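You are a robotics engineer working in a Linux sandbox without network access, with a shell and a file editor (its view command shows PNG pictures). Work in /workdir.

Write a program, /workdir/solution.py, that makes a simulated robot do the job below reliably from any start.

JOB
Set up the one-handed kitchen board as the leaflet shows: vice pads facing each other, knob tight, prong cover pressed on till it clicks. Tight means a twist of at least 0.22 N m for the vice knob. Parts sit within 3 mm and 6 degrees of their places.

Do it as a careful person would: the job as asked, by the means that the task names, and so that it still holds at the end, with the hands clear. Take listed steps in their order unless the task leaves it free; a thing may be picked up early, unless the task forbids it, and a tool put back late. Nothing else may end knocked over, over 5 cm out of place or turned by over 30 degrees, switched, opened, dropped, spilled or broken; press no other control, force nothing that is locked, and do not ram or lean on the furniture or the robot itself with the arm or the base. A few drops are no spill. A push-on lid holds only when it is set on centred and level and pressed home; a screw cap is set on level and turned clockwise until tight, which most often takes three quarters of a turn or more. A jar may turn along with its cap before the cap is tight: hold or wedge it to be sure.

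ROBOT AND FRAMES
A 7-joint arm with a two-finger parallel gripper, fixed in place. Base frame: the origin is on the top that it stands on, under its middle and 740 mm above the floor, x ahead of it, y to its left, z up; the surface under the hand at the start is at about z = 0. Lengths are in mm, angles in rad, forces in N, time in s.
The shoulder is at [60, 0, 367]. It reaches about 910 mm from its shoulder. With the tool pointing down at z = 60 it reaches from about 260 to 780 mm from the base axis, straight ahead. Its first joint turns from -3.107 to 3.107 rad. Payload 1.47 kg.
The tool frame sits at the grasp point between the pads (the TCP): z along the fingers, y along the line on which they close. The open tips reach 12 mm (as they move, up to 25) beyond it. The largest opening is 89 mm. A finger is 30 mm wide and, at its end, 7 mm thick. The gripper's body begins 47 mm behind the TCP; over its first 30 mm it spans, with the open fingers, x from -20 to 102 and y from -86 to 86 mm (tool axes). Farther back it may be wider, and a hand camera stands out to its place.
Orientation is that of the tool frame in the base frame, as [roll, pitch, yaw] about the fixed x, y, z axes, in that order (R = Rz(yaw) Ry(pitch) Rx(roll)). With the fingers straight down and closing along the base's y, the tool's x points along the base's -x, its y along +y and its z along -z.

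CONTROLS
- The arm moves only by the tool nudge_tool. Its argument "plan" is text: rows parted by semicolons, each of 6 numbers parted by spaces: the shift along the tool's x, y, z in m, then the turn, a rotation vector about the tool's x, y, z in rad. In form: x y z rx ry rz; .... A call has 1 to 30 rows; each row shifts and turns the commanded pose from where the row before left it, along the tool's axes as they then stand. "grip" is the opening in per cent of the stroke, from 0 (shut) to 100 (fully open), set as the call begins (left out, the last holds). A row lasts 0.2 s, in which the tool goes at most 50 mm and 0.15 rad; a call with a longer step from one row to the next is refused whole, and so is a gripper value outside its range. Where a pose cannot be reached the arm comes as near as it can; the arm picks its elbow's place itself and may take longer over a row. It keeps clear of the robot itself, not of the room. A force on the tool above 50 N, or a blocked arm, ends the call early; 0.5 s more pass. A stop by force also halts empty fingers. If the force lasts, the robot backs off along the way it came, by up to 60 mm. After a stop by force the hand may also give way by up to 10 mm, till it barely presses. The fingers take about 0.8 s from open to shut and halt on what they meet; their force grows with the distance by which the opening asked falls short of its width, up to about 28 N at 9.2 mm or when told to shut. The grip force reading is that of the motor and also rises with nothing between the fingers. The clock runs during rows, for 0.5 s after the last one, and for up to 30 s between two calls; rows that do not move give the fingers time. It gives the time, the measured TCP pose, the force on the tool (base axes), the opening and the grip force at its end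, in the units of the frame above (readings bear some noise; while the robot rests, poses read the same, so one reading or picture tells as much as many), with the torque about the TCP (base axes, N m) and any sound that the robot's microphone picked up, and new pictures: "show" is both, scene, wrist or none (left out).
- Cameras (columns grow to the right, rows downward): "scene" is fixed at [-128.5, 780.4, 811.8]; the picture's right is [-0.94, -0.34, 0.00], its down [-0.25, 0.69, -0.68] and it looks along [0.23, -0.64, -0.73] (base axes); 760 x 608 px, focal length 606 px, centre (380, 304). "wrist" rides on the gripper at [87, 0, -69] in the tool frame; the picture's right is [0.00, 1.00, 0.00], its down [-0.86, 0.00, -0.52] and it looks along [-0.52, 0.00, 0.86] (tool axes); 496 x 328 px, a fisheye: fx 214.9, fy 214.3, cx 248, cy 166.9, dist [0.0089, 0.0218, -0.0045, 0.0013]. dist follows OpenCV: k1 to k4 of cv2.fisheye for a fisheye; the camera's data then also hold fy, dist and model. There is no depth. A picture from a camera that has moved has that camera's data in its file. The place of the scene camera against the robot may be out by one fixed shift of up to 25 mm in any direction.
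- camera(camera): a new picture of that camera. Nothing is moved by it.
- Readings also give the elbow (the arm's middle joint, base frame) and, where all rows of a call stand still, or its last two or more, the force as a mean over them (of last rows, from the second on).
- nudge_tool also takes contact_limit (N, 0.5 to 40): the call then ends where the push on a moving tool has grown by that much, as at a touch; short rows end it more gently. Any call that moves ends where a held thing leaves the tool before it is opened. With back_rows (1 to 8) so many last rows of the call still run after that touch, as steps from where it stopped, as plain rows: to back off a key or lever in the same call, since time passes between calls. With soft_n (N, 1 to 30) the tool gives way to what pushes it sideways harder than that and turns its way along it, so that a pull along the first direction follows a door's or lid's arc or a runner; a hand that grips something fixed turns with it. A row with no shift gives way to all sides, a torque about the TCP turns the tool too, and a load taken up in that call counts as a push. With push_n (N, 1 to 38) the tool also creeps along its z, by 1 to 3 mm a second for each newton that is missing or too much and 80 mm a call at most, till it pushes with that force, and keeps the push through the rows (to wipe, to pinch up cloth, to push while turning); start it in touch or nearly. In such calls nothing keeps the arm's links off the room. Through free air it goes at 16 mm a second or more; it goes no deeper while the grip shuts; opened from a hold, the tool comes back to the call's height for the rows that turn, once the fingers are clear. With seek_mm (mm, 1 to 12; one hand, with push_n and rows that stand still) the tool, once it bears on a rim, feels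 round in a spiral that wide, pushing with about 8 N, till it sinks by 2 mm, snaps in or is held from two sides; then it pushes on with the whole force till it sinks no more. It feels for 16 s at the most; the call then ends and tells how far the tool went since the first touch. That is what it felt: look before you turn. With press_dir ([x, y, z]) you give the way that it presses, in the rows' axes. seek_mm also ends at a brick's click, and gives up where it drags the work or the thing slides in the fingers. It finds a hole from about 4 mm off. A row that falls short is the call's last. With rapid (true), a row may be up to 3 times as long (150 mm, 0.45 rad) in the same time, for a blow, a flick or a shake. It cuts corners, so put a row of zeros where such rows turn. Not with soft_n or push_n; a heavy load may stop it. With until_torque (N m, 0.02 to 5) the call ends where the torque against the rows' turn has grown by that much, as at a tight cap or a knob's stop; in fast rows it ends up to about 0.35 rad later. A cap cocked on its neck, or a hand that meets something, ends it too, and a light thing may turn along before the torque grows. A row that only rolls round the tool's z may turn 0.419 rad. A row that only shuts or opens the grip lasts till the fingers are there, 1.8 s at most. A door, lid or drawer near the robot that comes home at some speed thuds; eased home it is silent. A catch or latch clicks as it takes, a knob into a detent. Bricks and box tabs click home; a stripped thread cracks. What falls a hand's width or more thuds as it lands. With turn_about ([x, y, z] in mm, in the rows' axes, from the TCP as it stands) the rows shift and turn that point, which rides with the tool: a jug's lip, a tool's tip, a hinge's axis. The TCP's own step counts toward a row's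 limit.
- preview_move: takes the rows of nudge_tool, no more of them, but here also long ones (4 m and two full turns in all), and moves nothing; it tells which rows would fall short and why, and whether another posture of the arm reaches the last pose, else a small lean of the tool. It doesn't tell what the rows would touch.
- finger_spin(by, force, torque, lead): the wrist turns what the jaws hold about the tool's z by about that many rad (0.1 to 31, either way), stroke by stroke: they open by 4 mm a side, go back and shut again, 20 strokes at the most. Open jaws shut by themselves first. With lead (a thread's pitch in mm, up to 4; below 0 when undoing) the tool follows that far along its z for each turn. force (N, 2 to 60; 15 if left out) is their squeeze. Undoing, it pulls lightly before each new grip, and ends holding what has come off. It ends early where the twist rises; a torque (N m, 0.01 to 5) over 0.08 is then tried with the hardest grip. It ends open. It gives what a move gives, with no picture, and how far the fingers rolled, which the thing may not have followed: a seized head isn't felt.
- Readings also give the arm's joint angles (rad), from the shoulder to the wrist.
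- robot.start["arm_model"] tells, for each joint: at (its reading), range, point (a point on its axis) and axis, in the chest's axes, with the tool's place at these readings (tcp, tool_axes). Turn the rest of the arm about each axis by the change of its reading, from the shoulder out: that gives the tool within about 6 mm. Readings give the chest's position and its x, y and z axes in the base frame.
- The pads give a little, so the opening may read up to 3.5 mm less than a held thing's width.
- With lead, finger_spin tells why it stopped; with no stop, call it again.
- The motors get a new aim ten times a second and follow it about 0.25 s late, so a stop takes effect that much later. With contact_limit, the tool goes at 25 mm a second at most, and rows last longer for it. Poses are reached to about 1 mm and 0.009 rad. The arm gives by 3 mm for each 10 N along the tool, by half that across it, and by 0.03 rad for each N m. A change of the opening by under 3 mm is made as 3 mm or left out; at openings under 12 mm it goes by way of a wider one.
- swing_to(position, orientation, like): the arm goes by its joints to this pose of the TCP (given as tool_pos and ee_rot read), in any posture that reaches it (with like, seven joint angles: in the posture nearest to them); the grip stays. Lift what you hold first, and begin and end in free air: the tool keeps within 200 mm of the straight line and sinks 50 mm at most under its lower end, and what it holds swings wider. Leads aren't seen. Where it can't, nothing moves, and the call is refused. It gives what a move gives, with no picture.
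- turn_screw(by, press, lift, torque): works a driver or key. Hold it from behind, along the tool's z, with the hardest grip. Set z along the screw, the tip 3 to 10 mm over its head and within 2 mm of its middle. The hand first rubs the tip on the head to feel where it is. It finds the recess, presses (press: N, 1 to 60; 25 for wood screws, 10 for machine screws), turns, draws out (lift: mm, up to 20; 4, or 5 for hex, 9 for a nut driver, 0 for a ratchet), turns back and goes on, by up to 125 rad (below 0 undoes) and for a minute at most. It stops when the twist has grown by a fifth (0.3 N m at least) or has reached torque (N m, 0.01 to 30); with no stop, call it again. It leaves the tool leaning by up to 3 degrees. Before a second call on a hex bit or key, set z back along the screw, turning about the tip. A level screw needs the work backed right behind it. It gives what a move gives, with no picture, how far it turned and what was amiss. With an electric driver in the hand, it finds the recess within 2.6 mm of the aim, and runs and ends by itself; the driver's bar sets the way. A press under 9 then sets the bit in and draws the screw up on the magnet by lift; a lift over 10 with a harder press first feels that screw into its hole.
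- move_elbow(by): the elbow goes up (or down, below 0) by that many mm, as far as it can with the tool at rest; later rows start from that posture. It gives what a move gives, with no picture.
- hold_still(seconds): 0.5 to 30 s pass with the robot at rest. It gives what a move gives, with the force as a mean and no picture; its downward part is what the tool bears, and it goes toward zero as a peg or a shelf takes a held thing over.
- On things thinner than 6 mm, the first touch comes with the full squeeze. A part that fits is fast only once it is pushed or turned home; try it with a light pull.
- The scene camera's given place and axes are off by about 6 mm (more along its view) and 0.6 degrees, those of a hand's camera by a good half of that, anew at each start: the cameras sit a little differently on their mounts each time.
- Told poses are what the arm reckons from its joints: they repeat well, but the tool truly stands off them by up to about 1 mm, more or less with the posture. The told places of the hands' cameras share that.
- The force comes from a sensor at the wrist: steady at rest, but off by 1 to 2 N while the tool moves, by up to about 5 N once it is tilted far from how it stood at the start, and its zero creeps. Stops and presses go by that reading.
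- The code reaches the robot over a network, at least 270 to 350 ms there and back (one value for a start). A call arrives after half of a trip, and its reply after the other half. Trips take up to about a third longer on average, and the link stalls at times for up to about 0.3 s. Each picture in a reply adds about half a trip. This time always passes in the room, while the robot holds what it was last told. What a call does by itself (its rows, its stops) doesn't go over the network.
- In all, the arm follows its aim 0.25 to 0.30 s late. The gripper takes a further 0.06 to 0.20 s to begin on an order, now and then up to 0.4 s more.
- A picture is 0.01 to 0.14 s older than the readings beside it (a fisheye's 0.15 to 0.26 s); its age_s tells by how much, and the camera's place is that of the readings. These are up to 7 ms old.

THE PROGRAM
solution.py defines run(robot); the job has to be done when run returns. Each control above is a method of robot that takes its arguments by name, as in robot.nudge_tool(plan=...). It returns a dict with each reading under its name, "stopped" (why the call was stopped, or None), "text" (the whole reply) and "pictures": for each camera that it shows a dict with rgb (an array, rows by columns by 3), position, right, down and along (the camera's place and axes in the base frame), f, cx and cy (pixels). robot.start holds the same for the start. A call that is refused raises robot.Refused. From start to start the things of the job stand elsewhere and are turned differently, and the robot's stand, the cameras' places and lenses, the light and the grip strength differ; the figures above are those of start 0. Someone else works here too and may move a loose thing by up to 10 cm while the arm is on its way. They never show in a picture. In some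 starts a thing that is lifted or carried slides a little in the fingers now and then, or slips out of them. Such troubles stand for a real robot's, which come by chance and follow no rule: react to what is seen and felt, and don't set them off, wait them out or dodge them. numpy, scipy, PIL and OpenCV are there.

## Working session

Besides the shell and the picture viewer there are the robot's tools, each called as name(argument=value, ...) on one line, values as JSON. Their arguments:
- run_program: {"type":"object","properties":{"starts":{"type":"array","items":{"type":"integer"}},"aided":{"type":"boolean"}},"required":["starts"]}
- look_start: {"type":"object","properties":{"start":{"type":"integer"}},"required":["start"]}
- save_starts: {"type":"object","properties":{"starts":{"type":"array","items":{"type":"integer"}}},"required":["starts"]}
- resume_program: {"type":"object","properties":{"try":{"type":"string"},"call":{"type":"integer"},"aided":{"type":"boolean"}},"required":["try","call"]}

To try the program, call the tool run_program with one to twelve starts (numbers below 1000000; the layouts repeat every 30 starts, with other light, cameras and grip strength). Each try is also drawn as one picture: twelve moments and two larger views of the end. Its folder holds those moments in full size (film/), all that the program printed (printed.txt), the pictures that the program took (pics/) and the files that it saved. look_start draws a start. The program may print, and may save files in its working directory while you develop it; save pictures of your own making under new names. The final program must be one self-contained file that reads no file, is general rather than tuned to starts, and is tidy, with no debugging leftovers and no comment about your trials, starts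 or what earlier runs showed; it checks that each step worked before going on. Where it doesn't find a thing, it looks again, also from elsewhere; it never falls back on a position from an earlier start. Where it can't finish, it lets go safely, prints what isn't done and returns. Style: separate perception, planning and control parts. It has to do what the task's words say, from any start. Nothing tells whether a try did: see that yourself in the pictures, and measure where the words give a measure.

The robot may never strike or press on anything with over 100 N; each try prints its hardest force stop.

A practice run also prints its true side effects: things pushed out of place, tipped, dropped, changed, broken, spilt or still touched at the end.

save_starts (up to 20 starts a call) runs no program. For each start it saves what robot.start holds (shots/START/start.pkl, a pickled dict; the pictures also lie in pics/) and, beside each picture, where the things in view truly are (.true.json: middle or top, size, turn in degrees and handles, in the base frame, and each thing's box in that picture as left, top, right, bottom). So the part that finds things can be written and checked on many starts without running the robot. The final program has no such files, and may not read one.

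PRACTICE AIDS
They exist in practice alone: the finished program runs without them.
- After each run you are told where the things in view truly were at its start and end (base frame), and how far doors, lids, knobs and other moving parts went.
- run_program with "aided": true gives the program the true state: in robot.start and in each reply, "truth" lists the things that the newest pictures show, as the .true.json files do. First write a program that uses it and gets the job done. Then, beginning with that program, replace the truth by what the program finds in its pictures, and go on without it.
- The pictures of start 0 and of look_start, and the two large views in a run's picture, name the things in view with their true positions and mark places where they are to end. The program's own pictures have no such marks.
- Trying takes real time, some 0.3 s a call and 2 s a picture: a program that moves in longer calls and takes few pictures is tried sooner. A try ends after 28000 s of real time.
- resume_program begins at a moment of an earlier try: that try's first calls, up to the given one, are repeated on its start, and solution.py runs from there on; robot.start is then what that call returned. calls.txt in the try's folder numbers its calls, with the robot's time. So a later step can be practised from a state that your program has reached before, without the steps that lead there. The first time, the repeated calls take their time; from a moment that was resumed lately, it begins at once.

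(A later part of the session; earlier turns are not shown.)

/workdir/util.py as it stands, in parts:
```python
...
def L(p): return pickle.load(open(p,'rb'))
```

```bash
cd /workdir; cat tab.py; python tab.py; cat ba0.py; cat solution.py | tail -60
```

```text
import json,glob,pickle
import numpy as np, cv2
short={'long bread guard':'LG','short bread guard':'SG','prong holder':'PH','fixed vice jaw':'FJ','sliding vice jaw':'SJ','jar peg':'P','prong cover':'PC','vice knob':'K','parts block':'blk','one-handed kitchen board':'B','leaflet':'L'}
col={'LG':(0,0,255),'SG':(0,0,180),'PH':(0,160,0),'FJ':(0,128,255),'SJ':(0,100,200),'P':(255,0,0),'PC':(0,220,220),'K':(0,0,0),'blk':(100,150,200),'B':(128,128,128),'L':(200,0,200)}
tiles=[]
for i in range(30):
    t=json.load(open(f'shots/{i}/pics/000_scene.true.json'))['things']
    t2=json.load(open(f'shots/{i}/pics/000_wrist.true.json'))['things']
    s=pickle.load(open(f'shots/{i}/start.pkl','rb'))
    seen=set(); out=[]
    im=np.full((300,480,3),255,np.uint8)
    P=lambda p:(int(240-p[1]/3.6),int(240-p[0]/3.6))
    cv2.circle(im,P((0,0)),int(780/3.6),(200,200,200));cv2.circle(im,P((0,0)),int(260/3.6),(200,200,200));cv2.circle(im,P((0,0)),int(65/3.6),(0,0,0))
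    for x in t+t2:
        k=(x['name'],tuple(x['centre']))
        if k in seen: continue
        seen.add(k)
        n=short.get(x['name'],x['name'])
        c=x['centre']
        out.append(f"{n}({c[0]:.0f},{c[1]:.0f},{x['yaw']:.0f}"+(f" T{x['tilt']} z{x['foot_top_z']}" if x['tilt'] or x['foot_top_z'][0]!=0 else '').replace(' T90 z[0.0, 19.0]','')+")")
        a=np.radians(x['yaw']); u=np.array([np.cos(a),np.sin(a)]); v=np.array([-u[1],u[0]])
        sx,sy=x['size'][:2]
        if x['tilt']>80: sy=x['size'][2]
        pts=np.array([P(np.array(c[:2])+u*sx/2*a+v*sy/2*b) for a,b in[(1,1),(1,-1),(-1,-1),(-1,1)]])
        cv2.polylines(im,[pts],True,col.get(n,(0,0,0)),1 if n in('L','B','blk') else 2)
    cv2.drawMarker(im,P(s['tool_pos']),(0,0,0))
    cv2.putText(im,str(i),(5,25),0,0.9,(0,0,0),2); cv2.rectangle(im,(0,0),(479,299),(0,0,0))
    tiles.append(im)
    print(i,'tcp',[round(a) for a in s['tool_pos']],' '.join(out))
for k in range(2):
    cv2.imwrite(f'v/lay{k}.png',np.vstack([np.hstack(tiles[15*k+3*r:15*k+3*r+3]) for r in range(5)]))
0 tcp [247, 291, 277] LG(17,284,-58) SG(77,408,-53) PH(219,472,-157) FJ(427,376,93) SJ(282,-291,80) P(318,-382,-17) P(5,-276,-101) P(309,-176,95) PC(129,540,157) K(367,-194,4) blk(215,340,-90) B(240,40,-90) L(503,92,-91)
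1 tcp [446, 122, 303] LG(2,488,-79) SG(257,543,-52) PH(351,471,172) FJ(477,369,132) SJ(310,-172,71) P(458,-199,94) P(169,-318,44) P(397,-269,-155) PC(17,371,-110) K(253,-368,30) L(484,77,-87) B(240,90,-90)
2 tcp [444, -129, 285] LG(379,5,32 T5 z[-1.0, 40.0]) SG(261,164,37) PH(252,235,85) FJ(101,-168,168) SJ(304,-561,140) P(175,-552,-109 T90 z[-2.0, 25.0]) P(197,-793,-55) P(126,-695,117) PC(515,107,57) K(434,-554,88) L(542,-287,-88) B(290,-310,-90) blk(262,40,-96)
3 tcp [518, 130, 256] LG(86,563,-45) SG(38,358,-167) PH(223,666,-167) FJ(435,461,146) SJ(459,-111,-58) P(369,-23,115) P(144,-263,-106) P(320,-66,80) PC(293,615,-162) K(276,-261,-155) L(569,190,-90) B(290,190,-90)
4 tcp [397, 172, 359] LG(222,409,102) SG(383,197,72) PH(410,283,34) FJ(432,-75,-91) SJ(483,-439,133) P(231,-335,-54) P(111,-380,7 T90 z[-5.0, 27.0]) P(354,-585,-179) PC(24,334,51) K(179,-467,118) blk(265,190,-90) L(573,-112,-90)
5 tcp [422, -249, 302] LG(692,190,-133) SG(719,310,-168) PH(320,282,-80) FJ(527,346,144) SJ(266,-251,-145) P(98,-255,-98) P(315,-336,60) P(27,-216,-56) PC(803,184,-86) K(154,-281,101) L(582,-176,-132) B(410,0,-135) blk(156,-148,-135)
6 tcp [461, 40, 304] LG(616,-425,-56) SG(689,-79,-99) PH(734,-368,173) FJ(826,-210,65) SJ(4,-373,-48) P(-9,-272,-105) P(61,-279,7) P(-94,-298,-62) PC(444,-92,-122) K(-130,-239,-57) blk(590,-265,180)
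7 tcp [465, 262, 314] LG(136,461,-71) SG(50,293,45) PH(184,575,80) FJ(431,369,-33) SJ(437,-272,-65) P(237,-395,-103) P(324,-396,4) P(141,-239,-24) PC(367,459,-82) K(302,-212,-34) L(532,37,-92) blk(265,340,-90) B(290,40,-90)
8 tcp [486, 223, 280] LG(446,393,-127) SG(267,561,-46) PH(99,397,53) FJ(218,473,-89) SJ(432,-253,-85) P(298,-324,140) P(375,-413,-125) P(311,-198,-75) PC(396,509,-15) K(342,-257,-45) L(569,40,-90) blk(265,340,-90) B(290,40,-90)
9 tcp [431, 154, 341] LG(87,393,-21 T5 z[-1.0, 40.0]) SG(474,440,72) PH(94,681,1) FJ(321,439,-95) SJ(371,-248,99) P(284,-341,-109) P(243,-211,-134) P(109,-246,-40) PC(264,606,-54) K(269,-280,180) L(506,158,-92) B(240,140,-90)
10 tcp [416, 335, 341] LG(375,287,102) SG(46,247,9 T7 z[-1.0, 41.0]) PH(161,451,77) FJ(69,430,-164) SJ(328,-204,-90) P(423,-171,9) P(300,-329,-133) P(430,-246,-52) PC(326,505,121) L(569,40,-90) blk(146,303,-83)
11 tcp [443, 132, 323] LG(58,284,-89) SG(330,336,-85) PH(478,391,-148) FJ(65,466,-133) SJ(337,-315,-45) P(225,-264,-126) P(15,-250,-9) P(225,-210,21) PC(386,332,171) K(389,-150,83) L(519,40,-90) B(240,40,-90) blk(215,340,-90)
12 tcp [391, -8, 347] LG(537,310,147) SG(579,24,148) PH(301,215,21) FJ(694,242,-94) SJ(170,-346,165) P(50,-176,52) P(184,-226,-148) P(248,-453,-16) PC(610,351,-169) B(339,-71,-135) L(606,-170,-135) blk(534,159,-135)
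13 tcp [386, 311, 302] LG(216,598,119) SG(387,384,116 T90 z[0.0, 12.0]) PH(72,267,-63) FJ(443,486,56) SJ(396,-218,83) P(314,-111,29) P(421,-130,97) PC(62,485,24) K(286,-213,2) blk(287,364,-86) B(290,90,-90) L(565,61,-90)
14 tcp [186, 324, 305] LG(392,412,154 T4 z[-1.0, 40.0]) SG(159,527,119) PH(406,493,-37) FJ(35,303,-117) SJ(317,-166,-130) P(50,-244,-76) P(431,-136,104) P(290,-303,113) PC(342,604,107) K(478,-261,-43) blk(265,390,-90) B(290,90,-90)
15 tcp [291, 395, 308] LG(152,607,15) SG(128,429,-64) PH(519,579,-38) FJ(161,711,163) SJ(391,-61,-99) P(477,-162,-12) P(331,-166,-120) PC(291,637,-149) K(311,-42,-88) blk(265,490,-90) B(290,190,-90) L(564,215,-93)
16 tcp [462, 34, 276] LG(109,344,12 T4 z[-1.0, 41.0]) SG(453,422,-57) PH(231,530,50) FJ(43,467,-163) SJ(403,-262,143) P(63,-273,169) P(166,-457,161) P(230,-361,0) PC(31,241,-63) K(246,-190,81) L(480,121,-87) B(240,40,-90)
17 tcp [292, 391, 260] LG(476,382,62) SG(806,155,160) PH(788,339,5) FJ(623,392,-30) SJ(65,-265,162) P(200,60,-172) P(176,-250,84) P(369,-254,-70) PC(657,183,48) K(350,-186,82) blk(581,282,-136) B(410,71,-135)
18 tcp [404, -226, 339] LG(286,179,31) SG(544,314,-64) PH(387,303,-59) FJ(613,148,-164) SJ(78,-399,75) P(348,-269,-161) P(241,-375,139) PC(588,-59,32) K(137,-307,96) L(468,-342,-136) B(269,-141,-135)
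19 tcp [123, 486, 280] LG(126,421,136 T6 z[-1.0, 41.0]) SG(449,478,128) PH(105,266,100) FJ(133,654,137) SJ(390,-205,119) P(430,25,-99) P(286,-115,34) PC(379,646,-3) K(384,-101,-109) blk(241,442,-94)
20 tcp [217, 339, 270] LG(437,173,89) SG(362,397,62 T90 z[0.0, 12.0]) PH(469,419,142) FJ(300,549,-169) SJ(439,-263,141) P(211,-276,-144 T90 z[-4.0, 26.0]) P(428,-25,-8) P(412,-142,-104) PC(54,428,111) K(269,-159,112) blk(259,368,-82) B(290,90,-90)
21 tcp [415, 335, 327] LG(214,401,165 T90 z[0.0, 12.0]) SG(91,546,-141) PH(398,439,-145) FJ(397,558,71) SJ(522,-238,110) P(401,-45,164) P(226,-229,-29) P(335,-140,61) PC(345,681,-95) K(299,-30,-103) L(561,183,-91) B(290,190,-90) blk(265,490,-90)
22 tcp [210, 357, 271] LG(149,361,-100 T90 z[0.0, 12.0]) SG(426,385,14) PH(292,582,-123) FJ(401,622,150) SJ(401,-219,-75) P(309,-232,-39) P(320,-142,-30) PC(513,465,126) K(403,-339,61) blk(256,361,-84) B(290,90,-90) L(540,131,-97)
23 tcp [458, 63, 291] LG(385,372,99) SG(385,555,-94) PH(243,542,2) FJ(164,396,-85) SJ(405,-254,71) P(151,-253,-137) P(405,-384,-146) P(284,-249,-25) PC(69,306,-117) K(365,-140,61) L(553,86,-90) B(290,90,-90) blk(266,357,-98)
24 tcp [367, 284, 267] LG(157,559,171) SG(319,424,82) PH(399,367,-157) FJ(78,368,89) SJ(448,-307,10) P(329,-125,74) P(51,-266,35) P(406,-171,-154) PC(521,485,123) K(315,-224,51) L(542,89,-83) blk(189,356,-94) B(290,90,-90)
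25 tcp [443, 35, 356] LG(211,93,-94) SG(608,35,-168) PH(545,240,-9) FJ(306,222,-58) SJ(124,-501,-68) P(46,-376,-21) P(196,-383,-145) P(-136,-268,-89) PC(653,183,-100) K(18,-596,42) blk(463,89,-135) B(269,-141,-135)
26 tcp [413, 339, 337] LG(67,312,-135) SG(205,543,43) PH(402,361,23) FJ(483,454,99) SJ(429,-308,141) P(296,-218,73) P(139,-264,-48) P(202,-422,87) PC(334,599,69) K(439,-177,-58) L(555,137,-88) blk(265,390,-90) B(290,90,-90)
27 tcp [121, 461, 277] LG(353,388,73) SG(-37,397,-73) PH(212,621,155) FJ(405,524,-86) SJ(383,-243,-76) P(331,-104,-103) P(479,-74,74) P(273,-73,175) PC(315,564,56) blk(215,440,-90) B(240,140,-90)
28 tcp [160, 461, 321] LG(25,303,53) SG(319,509,155) PH(125,546,175) FJ(408,365,-150) SJ(350,-214,29) P(103,-326,4) P(427,-97,86) P(510,-204,-43) PC(109,448,-127) K(368,-367,-79) blk(265,340,-90)
29 tcp [186, -403, 344] LG(267,242,15) SG(509,258,112) PH(449,221,-153) FJ(558,-113,-111) SJ(90,-554,-155) P(-177,-504,-175) P(42,-475,0) P(-117,-301,0) PC(607,119,-169) K(-47,-550,34) L(394,-341,-135) B(198,-212,-135) blk(-56,-361,-135)
from util import *
from scipy.spatial.transform import Rotation as Rot
from scipy.optimize import least_squares
np.set_printoptions(suppress=True,precision=3,linewidth=170)
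d='runs/006_start0/'
rs=[L(d+f'b{k}.pkl') for k in range(10)]
H=np.array([(-126,-94),(-46,-94),(-154,-69),(-154,-19),(150,85),(150,35),(47,-6),(115,-46),(47,-86)],float)
def W(h,z): return np.array([240+h[1],40-h[0],z])
for r in [L(f'shots/{i}/start.pkl') for i in range(4)]:
    c=r['pictures']['wrist']; R=Rot.from_euler('xyz',r['ee_rot']).as_matrix()
    print(R.T@(c['position']-r['tool_pos']),R.T@c['along'],R.T@c['right'])
obs=[]
for k,r in enumerate(rs):
    c=r['pictures']['wrist']; g=c['rgb'].astype(float).mean(2)
    for j,h in enumerate(H):
        p=W(h,25)
        ok=True
        for it in range(3):
            w=24 if it==0 else 18
            im=rect(c,p-[w/2,w/2,0],[1,0,0],[0,1,0],w+.25,w+.25,4).astype(float).mean(2)
            bg=np.percentile(im,70); lo=im.min()
            m=np.clip(((bg-im)/(bg-lo+1e-6)-.25)/.5,0,1)
            a=m.sum()/16
            yy,xx=np.mgrid[:im.shape[0],:im.shape[1]]/4-w/2
            p=p+[(m*xx).sum()/m.sum(),(m*yy).sum()/m.sum(),0]
        if bg<100 or lo>bg*.5 or m[0].sum()+m[-1].sum()+m[:,0].sum()+m[:,-1].sum()>.5: continue
        obs.append((k,j,*proj(c,p),2*np.sqrt(a/np.pi)))
obs=np.array(obs)
def cam(r,x):
    c=dict(r['pictures']['wrist']); C=np.stack([c['right'],c['down'],c['along']],1)
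    c['position']=c['position']+C@x[:3]; C=C@Rot.from_rotvec(x[3:6]).as_matrix(); c['right'],c['down'],c['along']=C.T
    return c
def res(x):
    cs=[cam(r,x) for r in rs]; h=x[7:].reshape(-1,2)
    return np.r_[np.concatenate([proj(cs[int(o[0])],W(h[int(o[1])],x[6]))-o[2:4] for o in obs]),x[:3]/10,(x[6]-25)*float(__import__('sys').argv[1])]
s=least_squares(res,np.r_[np.zeros(6),25,H.ravel()],loss='soft_l1',f_scale=.5)
print(len(obs),s.x[:7],np.std(s.fun)); print(s.x[7:].reshape(-1,2)); print([np.median(obs[obs[:,1]==j,4]).round(2) for j in range(9)])
for k in range(10): print(k,res(s.x)[:-4].reshape(-1,2)[obs[:,0]==k].round(1).tolist())
np.save('cal0.npy',s.x[:7])
ims=[grid(rect(cam(rs[k],s.x),[240+120,40+180,s.x[6]],[0,-1,0],[-1,0,0],360,240,2),2,20,-180,120,1,-1) for k in (1,2,4,8)]
cv2.imwrite('v/a.png',np.vstack([np.hstack(ims[:2]),np.hstack(ims[2:])]))
    def __init__(s,robot): s.rb=robot; s.r=robot.start; s.n=0; s.k=Kin(robot.start) if 'arm_model' in robot.start else Kin(pickle.load(open('/workdir/shots/0/start.pkl','rb')))
    def rows(s,p,R,step=40,rs=0.14):
        p0,R0=pose(s.r); rv=Rot.from_matrix(R0.T@R).as_rotvec()
        n=int(max(1,np.ceil(np.linalg.norm(p-p0)/step),np.ceil(np.linalg.norm(rv)/rs)))
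        out=[];Rc=R0
        for i in range(n):
            d=Rc.T@(p-p0)/n/1000
            out.append(' '.join('%.6f'%v for v in [*d,*(rv/n)])); Rc=Rc@Rot.from_rotvec(rv/n).as_matrix()
        return ';'.join(out)
    def log(s,n,p,R):
        q,Q=pose(s.r)
        ex=[l for l in s.r['text'].split('\n') if l.split(':')[0] not in ('t','tool_pos','ee_rot','ft_force','moment','grip_width','gripper_force','joint angles','elbow','chest position','chest axes','mean force') and not l.startswith('joints allow')]
        print(n,p.round(1),'err',(q-p).round(1),Rot.from_matrix(Q@R.T).as_rotvec().round(3),'F',s.r['ft_force'],'w',s.r['grip_width'],s.r['gripper_force'],'t',s.r['t'],'q',np.round(s.r['joint angles'],2),ex or '')
    def go(s,p,R=None,step=40,**k):
        p=np.array(p,float)
        if R is None: R=s.R
        s.R=R
        s.r=s.rb.nudge_tool(plan=s.rows(p,R,step),**k); s.log('go',p,R)
        return s.r
    def swing(s,p,R):
        p=np.array(p,float); q,e=s.k.ik(p,R); s.R=R
        s.r=s.rb.swing_to(position=list(p),orientation=list(Rot.from_matrix(R).as_euler('xyz')),like=list(q)); s.log('swing',p,R)
    def grip(s,g,**k):
        s.r=s.rb.nudge_tool(plan='0 0 0 0 0 0',grip=g,**k); s.log('grip',*pose(s.r))
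    def pv(s,p,R):
        p0,R0=pose(s.r); rv=Rot.from_matrix(R0.T@R).as_rotvec()
        r=s.rb.preview_move(plan=' '.join('%.6f'%v for v in [*(R0.T@(np.array(p)-p0)/1000),*rv]))
        return r['text']
    def pic(s,name,cam='wrist'):
        r=s.rb.camera(camera=cam); pickle.dump(r,open(name+'.pkl','wb')); return r
def wrap(a): return (a+np.pi)%(2*np.pi)-np.pi
def best(p,yaw,n=2):
    az=np.arctan2(p[1],p[0]-60)
    return min((yaw+k*2*np.pi/n for k in range(n)),key=lambda h:abs(wrap(h-az-np.pi)))
def tip(w): return 12+np.sqrt(55**2-(w/2-9)**2)-42.04
def truth(r,n): return [t for t in r['truth'] if n in t['name']]
def shot(a,name,show='wrist'):
    a.r=a.rb.nudge_tool(plan='0 0 0 0 0 0',show=show); pickle.dump(a.r,open(name+'.pkl','wb')); return a.r
def extra(r): return [l[:170] for l in r['text'].split('\n') if l.split(':')[0] not in ('t','tool_pos','ee_rot','ft_force','moment','grip_width','gripper_force','joint angles','elbow','chest position','chest axes','mean force') and not l.startswith('joints allow')]
def raw(a,rows,**k):
    a.r=a.rb.nudge_tool(plan=';'.join(' '.join('%.6f'%v for v in r) for r in rows),**k); p,R=pose(a.r)
    print('raw',p,a.r['ee_rot'],'F',a.r['ft_force'],a.r['moment'],a.r['grip_width'],a.r['t'],extra(a.r))
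Z=[0]*6
def goc(a,p,R=None,step=40,**k):
    # rows from the commanded pose
    p=np.array(p,float); R=a.R if R is None else R
    p0,R0=a.cmd; rv=Rot.from_matrix(R0.T@R).as_rotvec()
    n=int(max(1,np.ceil(np.linalg.norm(p-p0)/step),np.ceil(np.linalg.norm(rv)/.14))); out=[];Rc=R0
    for i in range(n):
        out.append([*(Rc.T@(p-p0)/n/1000),*(rv/n)]); Rc=Rc@rot(rv/n)
    raw(a,out,**k); a.cmd=(p,R); a.R=R
    if 'stopped in' in a.r['text'] or 'out of reach' in a.r['text']: a.cmd=(pose(a.r)[0],R)
def sw(a,p,R): a.swing(p,R); a.cmd=(np.array(p,float),R)
def run(robot):
    a=A(robot); pi=np.pi
    def tr(key): print('TRUTH',[(t['name'],t['centre'],t['yaw'],t['tilt'],t['foot_top_z']) for t in shot(a,key+'1','both')['truth'] if t['foot_top_z'][0]>5 or 'board' in t['name']])
    raw(a,[Z]*8,push_n=5); tr('a')
    for i in range(6):
        a.r=robot.finger_spin(by=12,force=15,torque=0.3,lead=1.25); print(a.r['text'].replace('\n',' | ')); tr('b%d'%i)
        if i==0: print(a.r.keys())
```

View /workdir/start0/pics/000_scene.png

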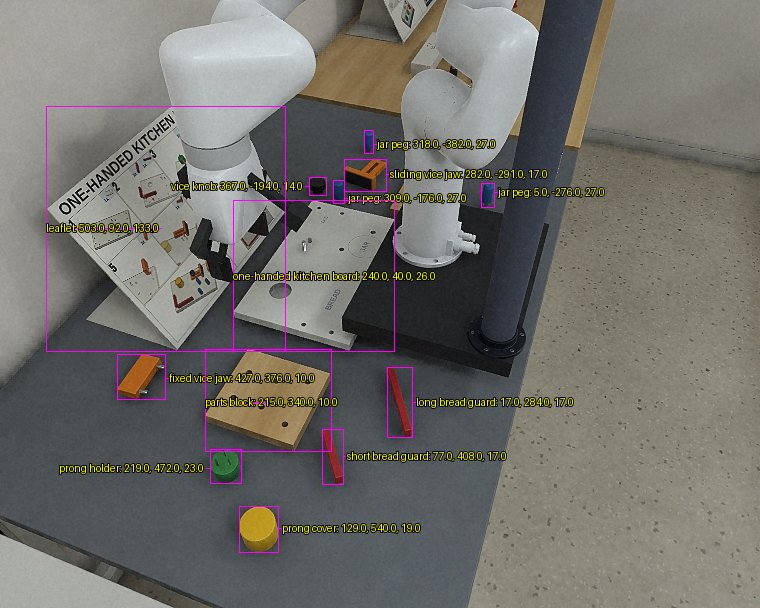

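View /workdir/v/lay0.png

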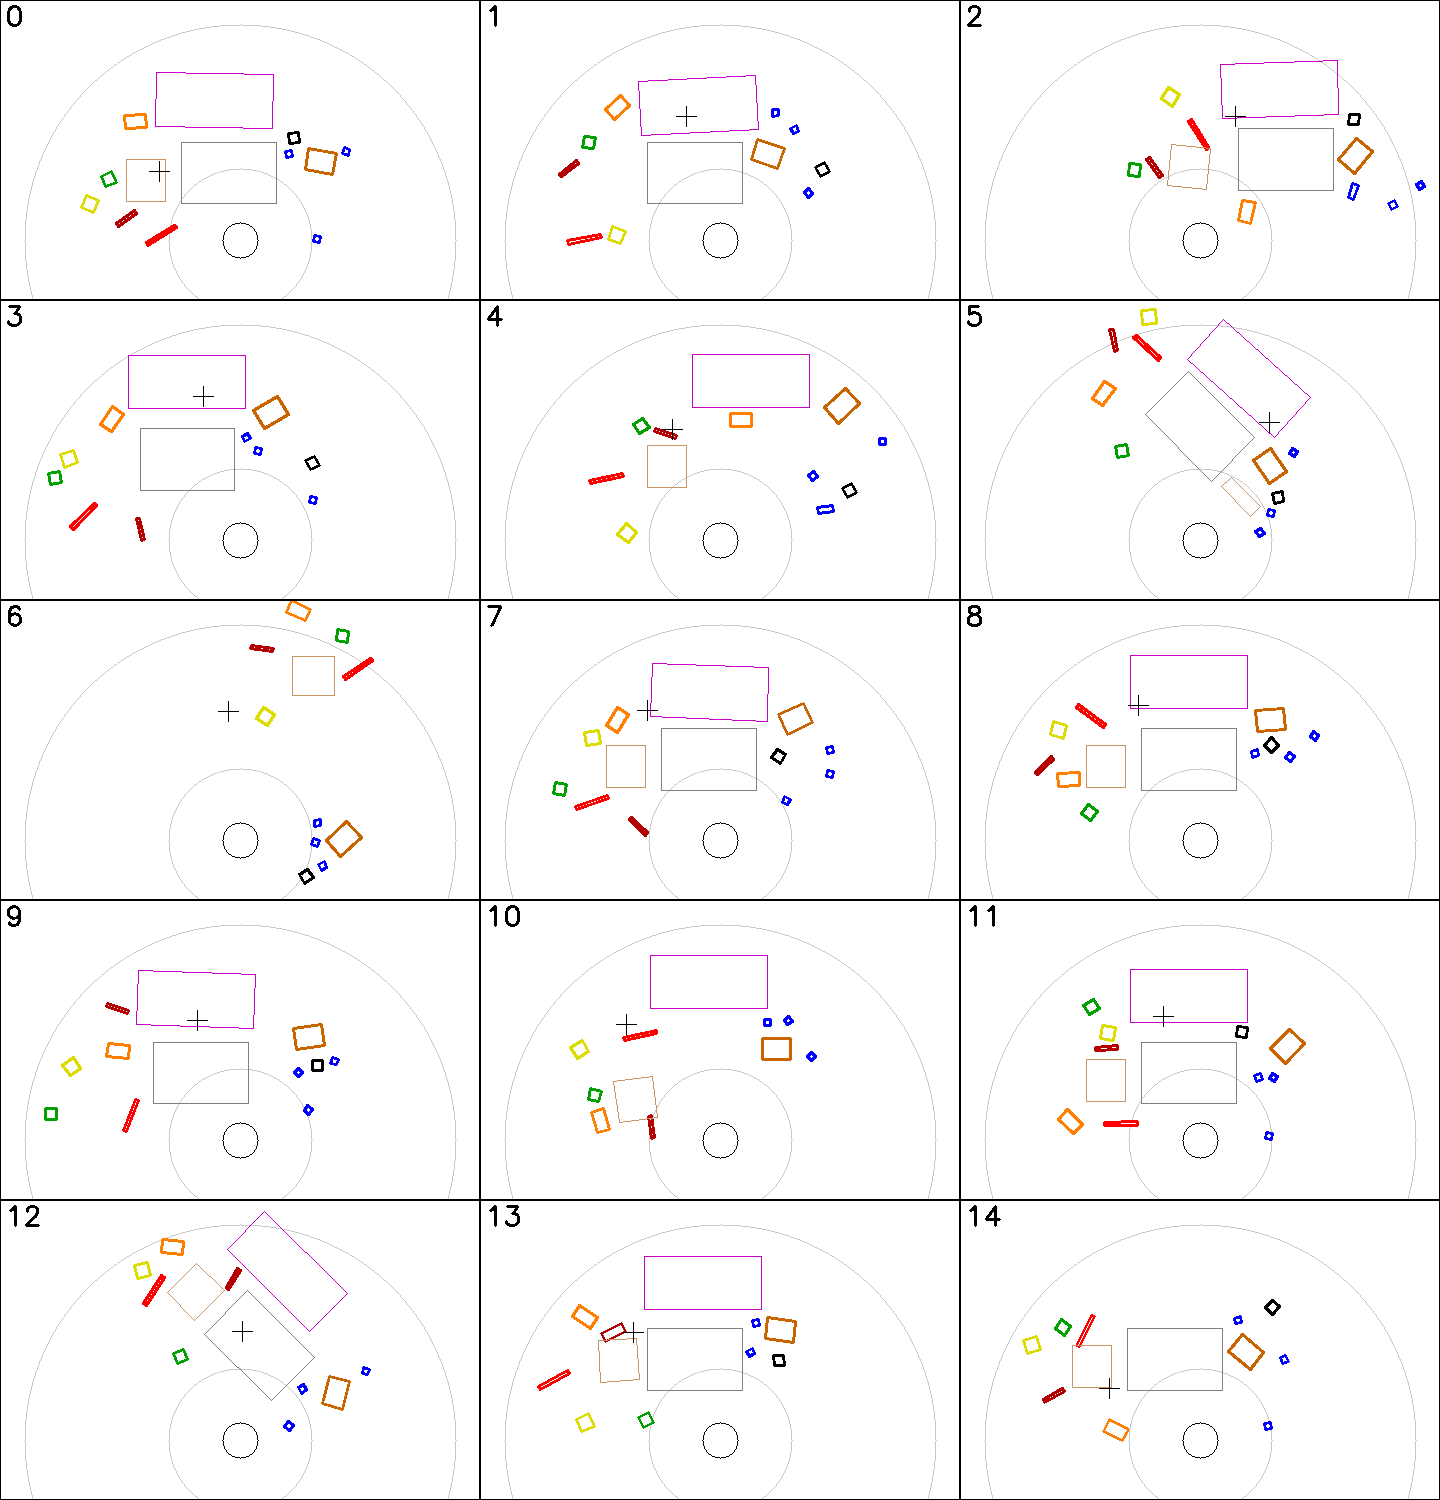

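View /workdir/v/lay1.png

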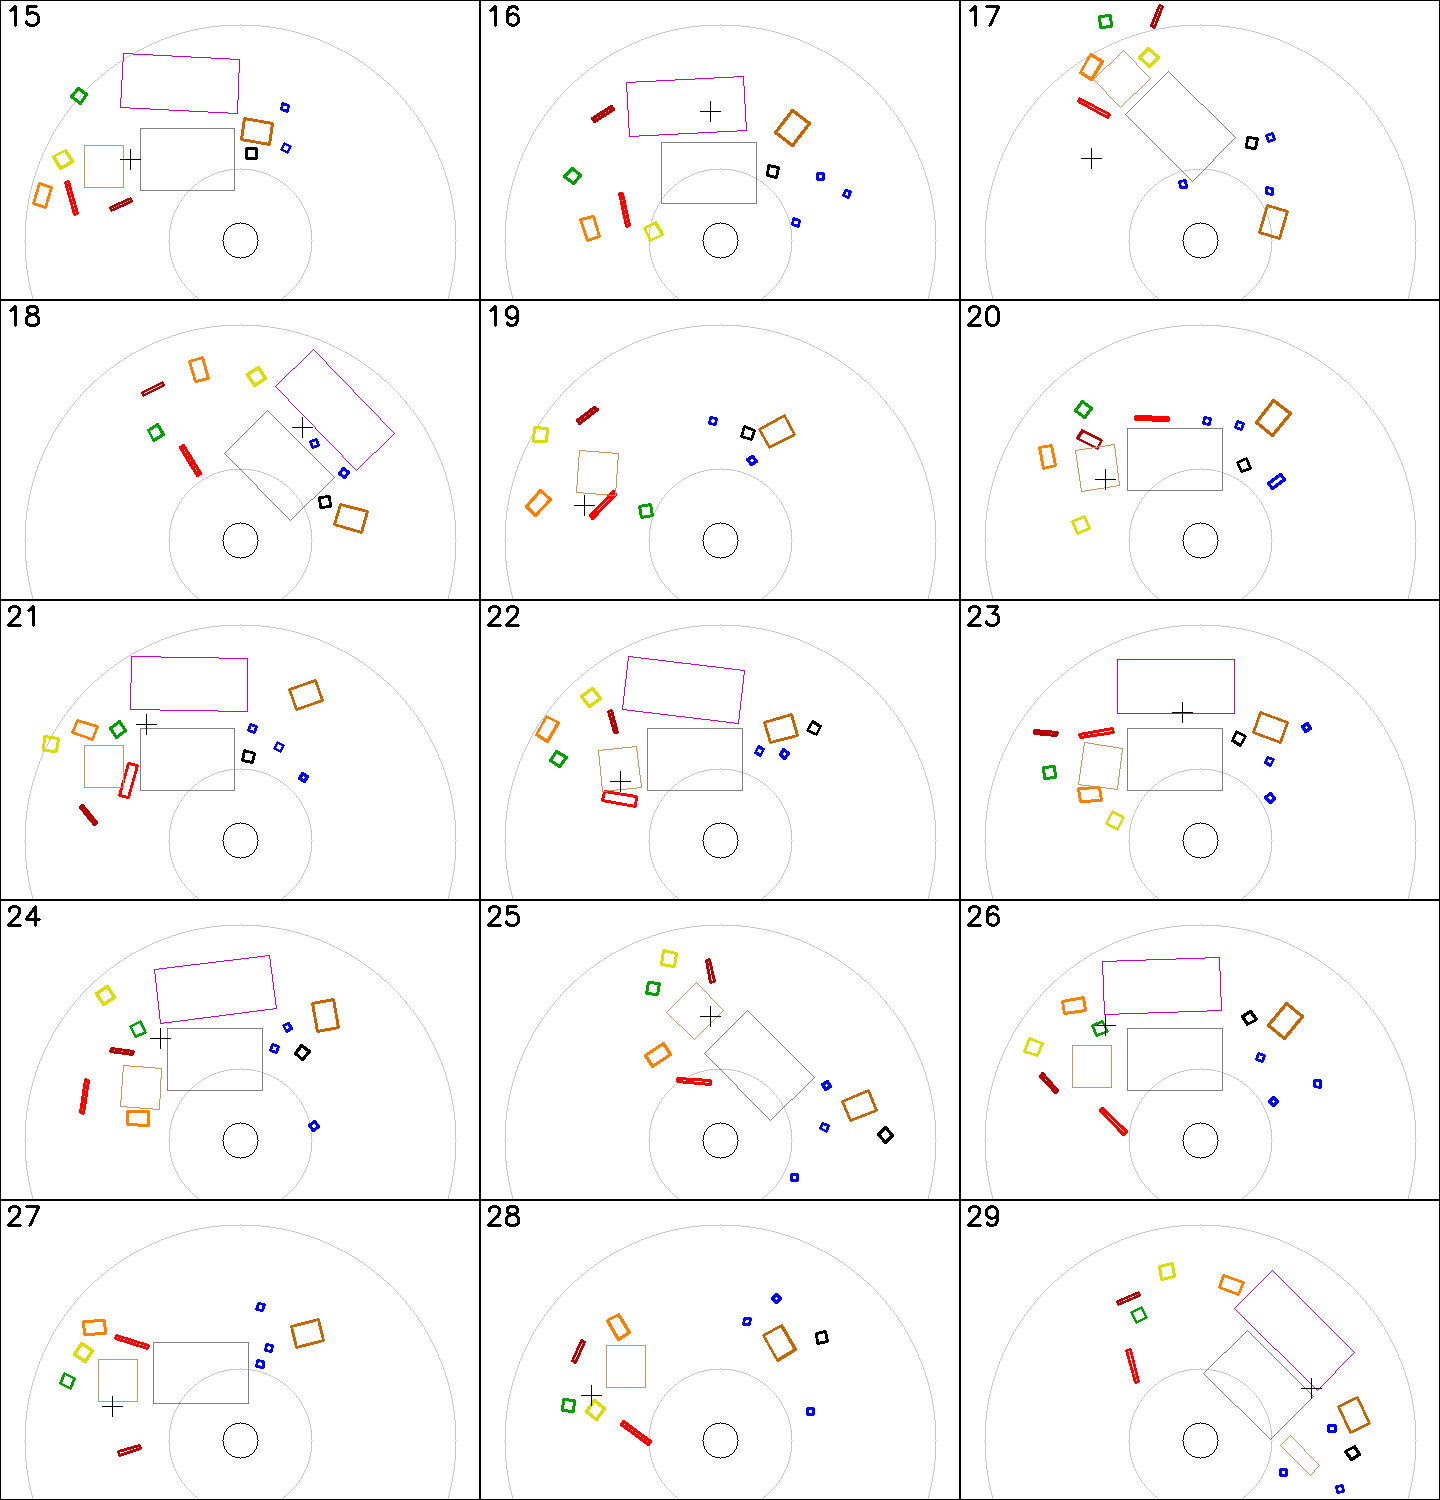

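```bash
cd /workdir; cat > t1.py <<'E'
from util import *
def W(p): return L(p)['pictures']['wrist']['rgb'][...,::-1]
fs=['runs/006_start0/b1.pkl','runs/006_start0/b8.pkl','runs/010_start7/LG0.pkl','runs/012_start7/SJ0.pkl']
ims=[cv2.resize(W(f),None,fx=1.8,fy=1.8,interpolation=cv2.INTER_CUBIC) for f in fs]
cv2.imwrite('v/a.png',np.vstack([np.hstack(ims[:2]),np.hstack(ims[2:])]))
rows=[]
for n in ['LG','FJ','PH','PC','SJ','K','P']:
    rows.append(np.hstack([W(f'runs/007_start7/{n}{k}.pkl')[40:300,90:410] for k in ['0','1','2','3','h1']]))
cv2.imwrite('v/b.png',np.vstack(rows))
E
python t1.py; ls runs; grep -il "side" runs/011_start7/* | head; ls runs/011_start7
```

```text
002_start1
004_start0
005_start0
006_start0
007_start7
008_start7
009_start7
010_start7
011_start7
012_start7
013_start7
PC1.pkl
calls.txt
film
film.png
pick76.pkl
pics
printed.txt
solution.pygrep: runs/011_start7/film: Is a directory
grep: runs/011_start7/pics: Is a directory
```

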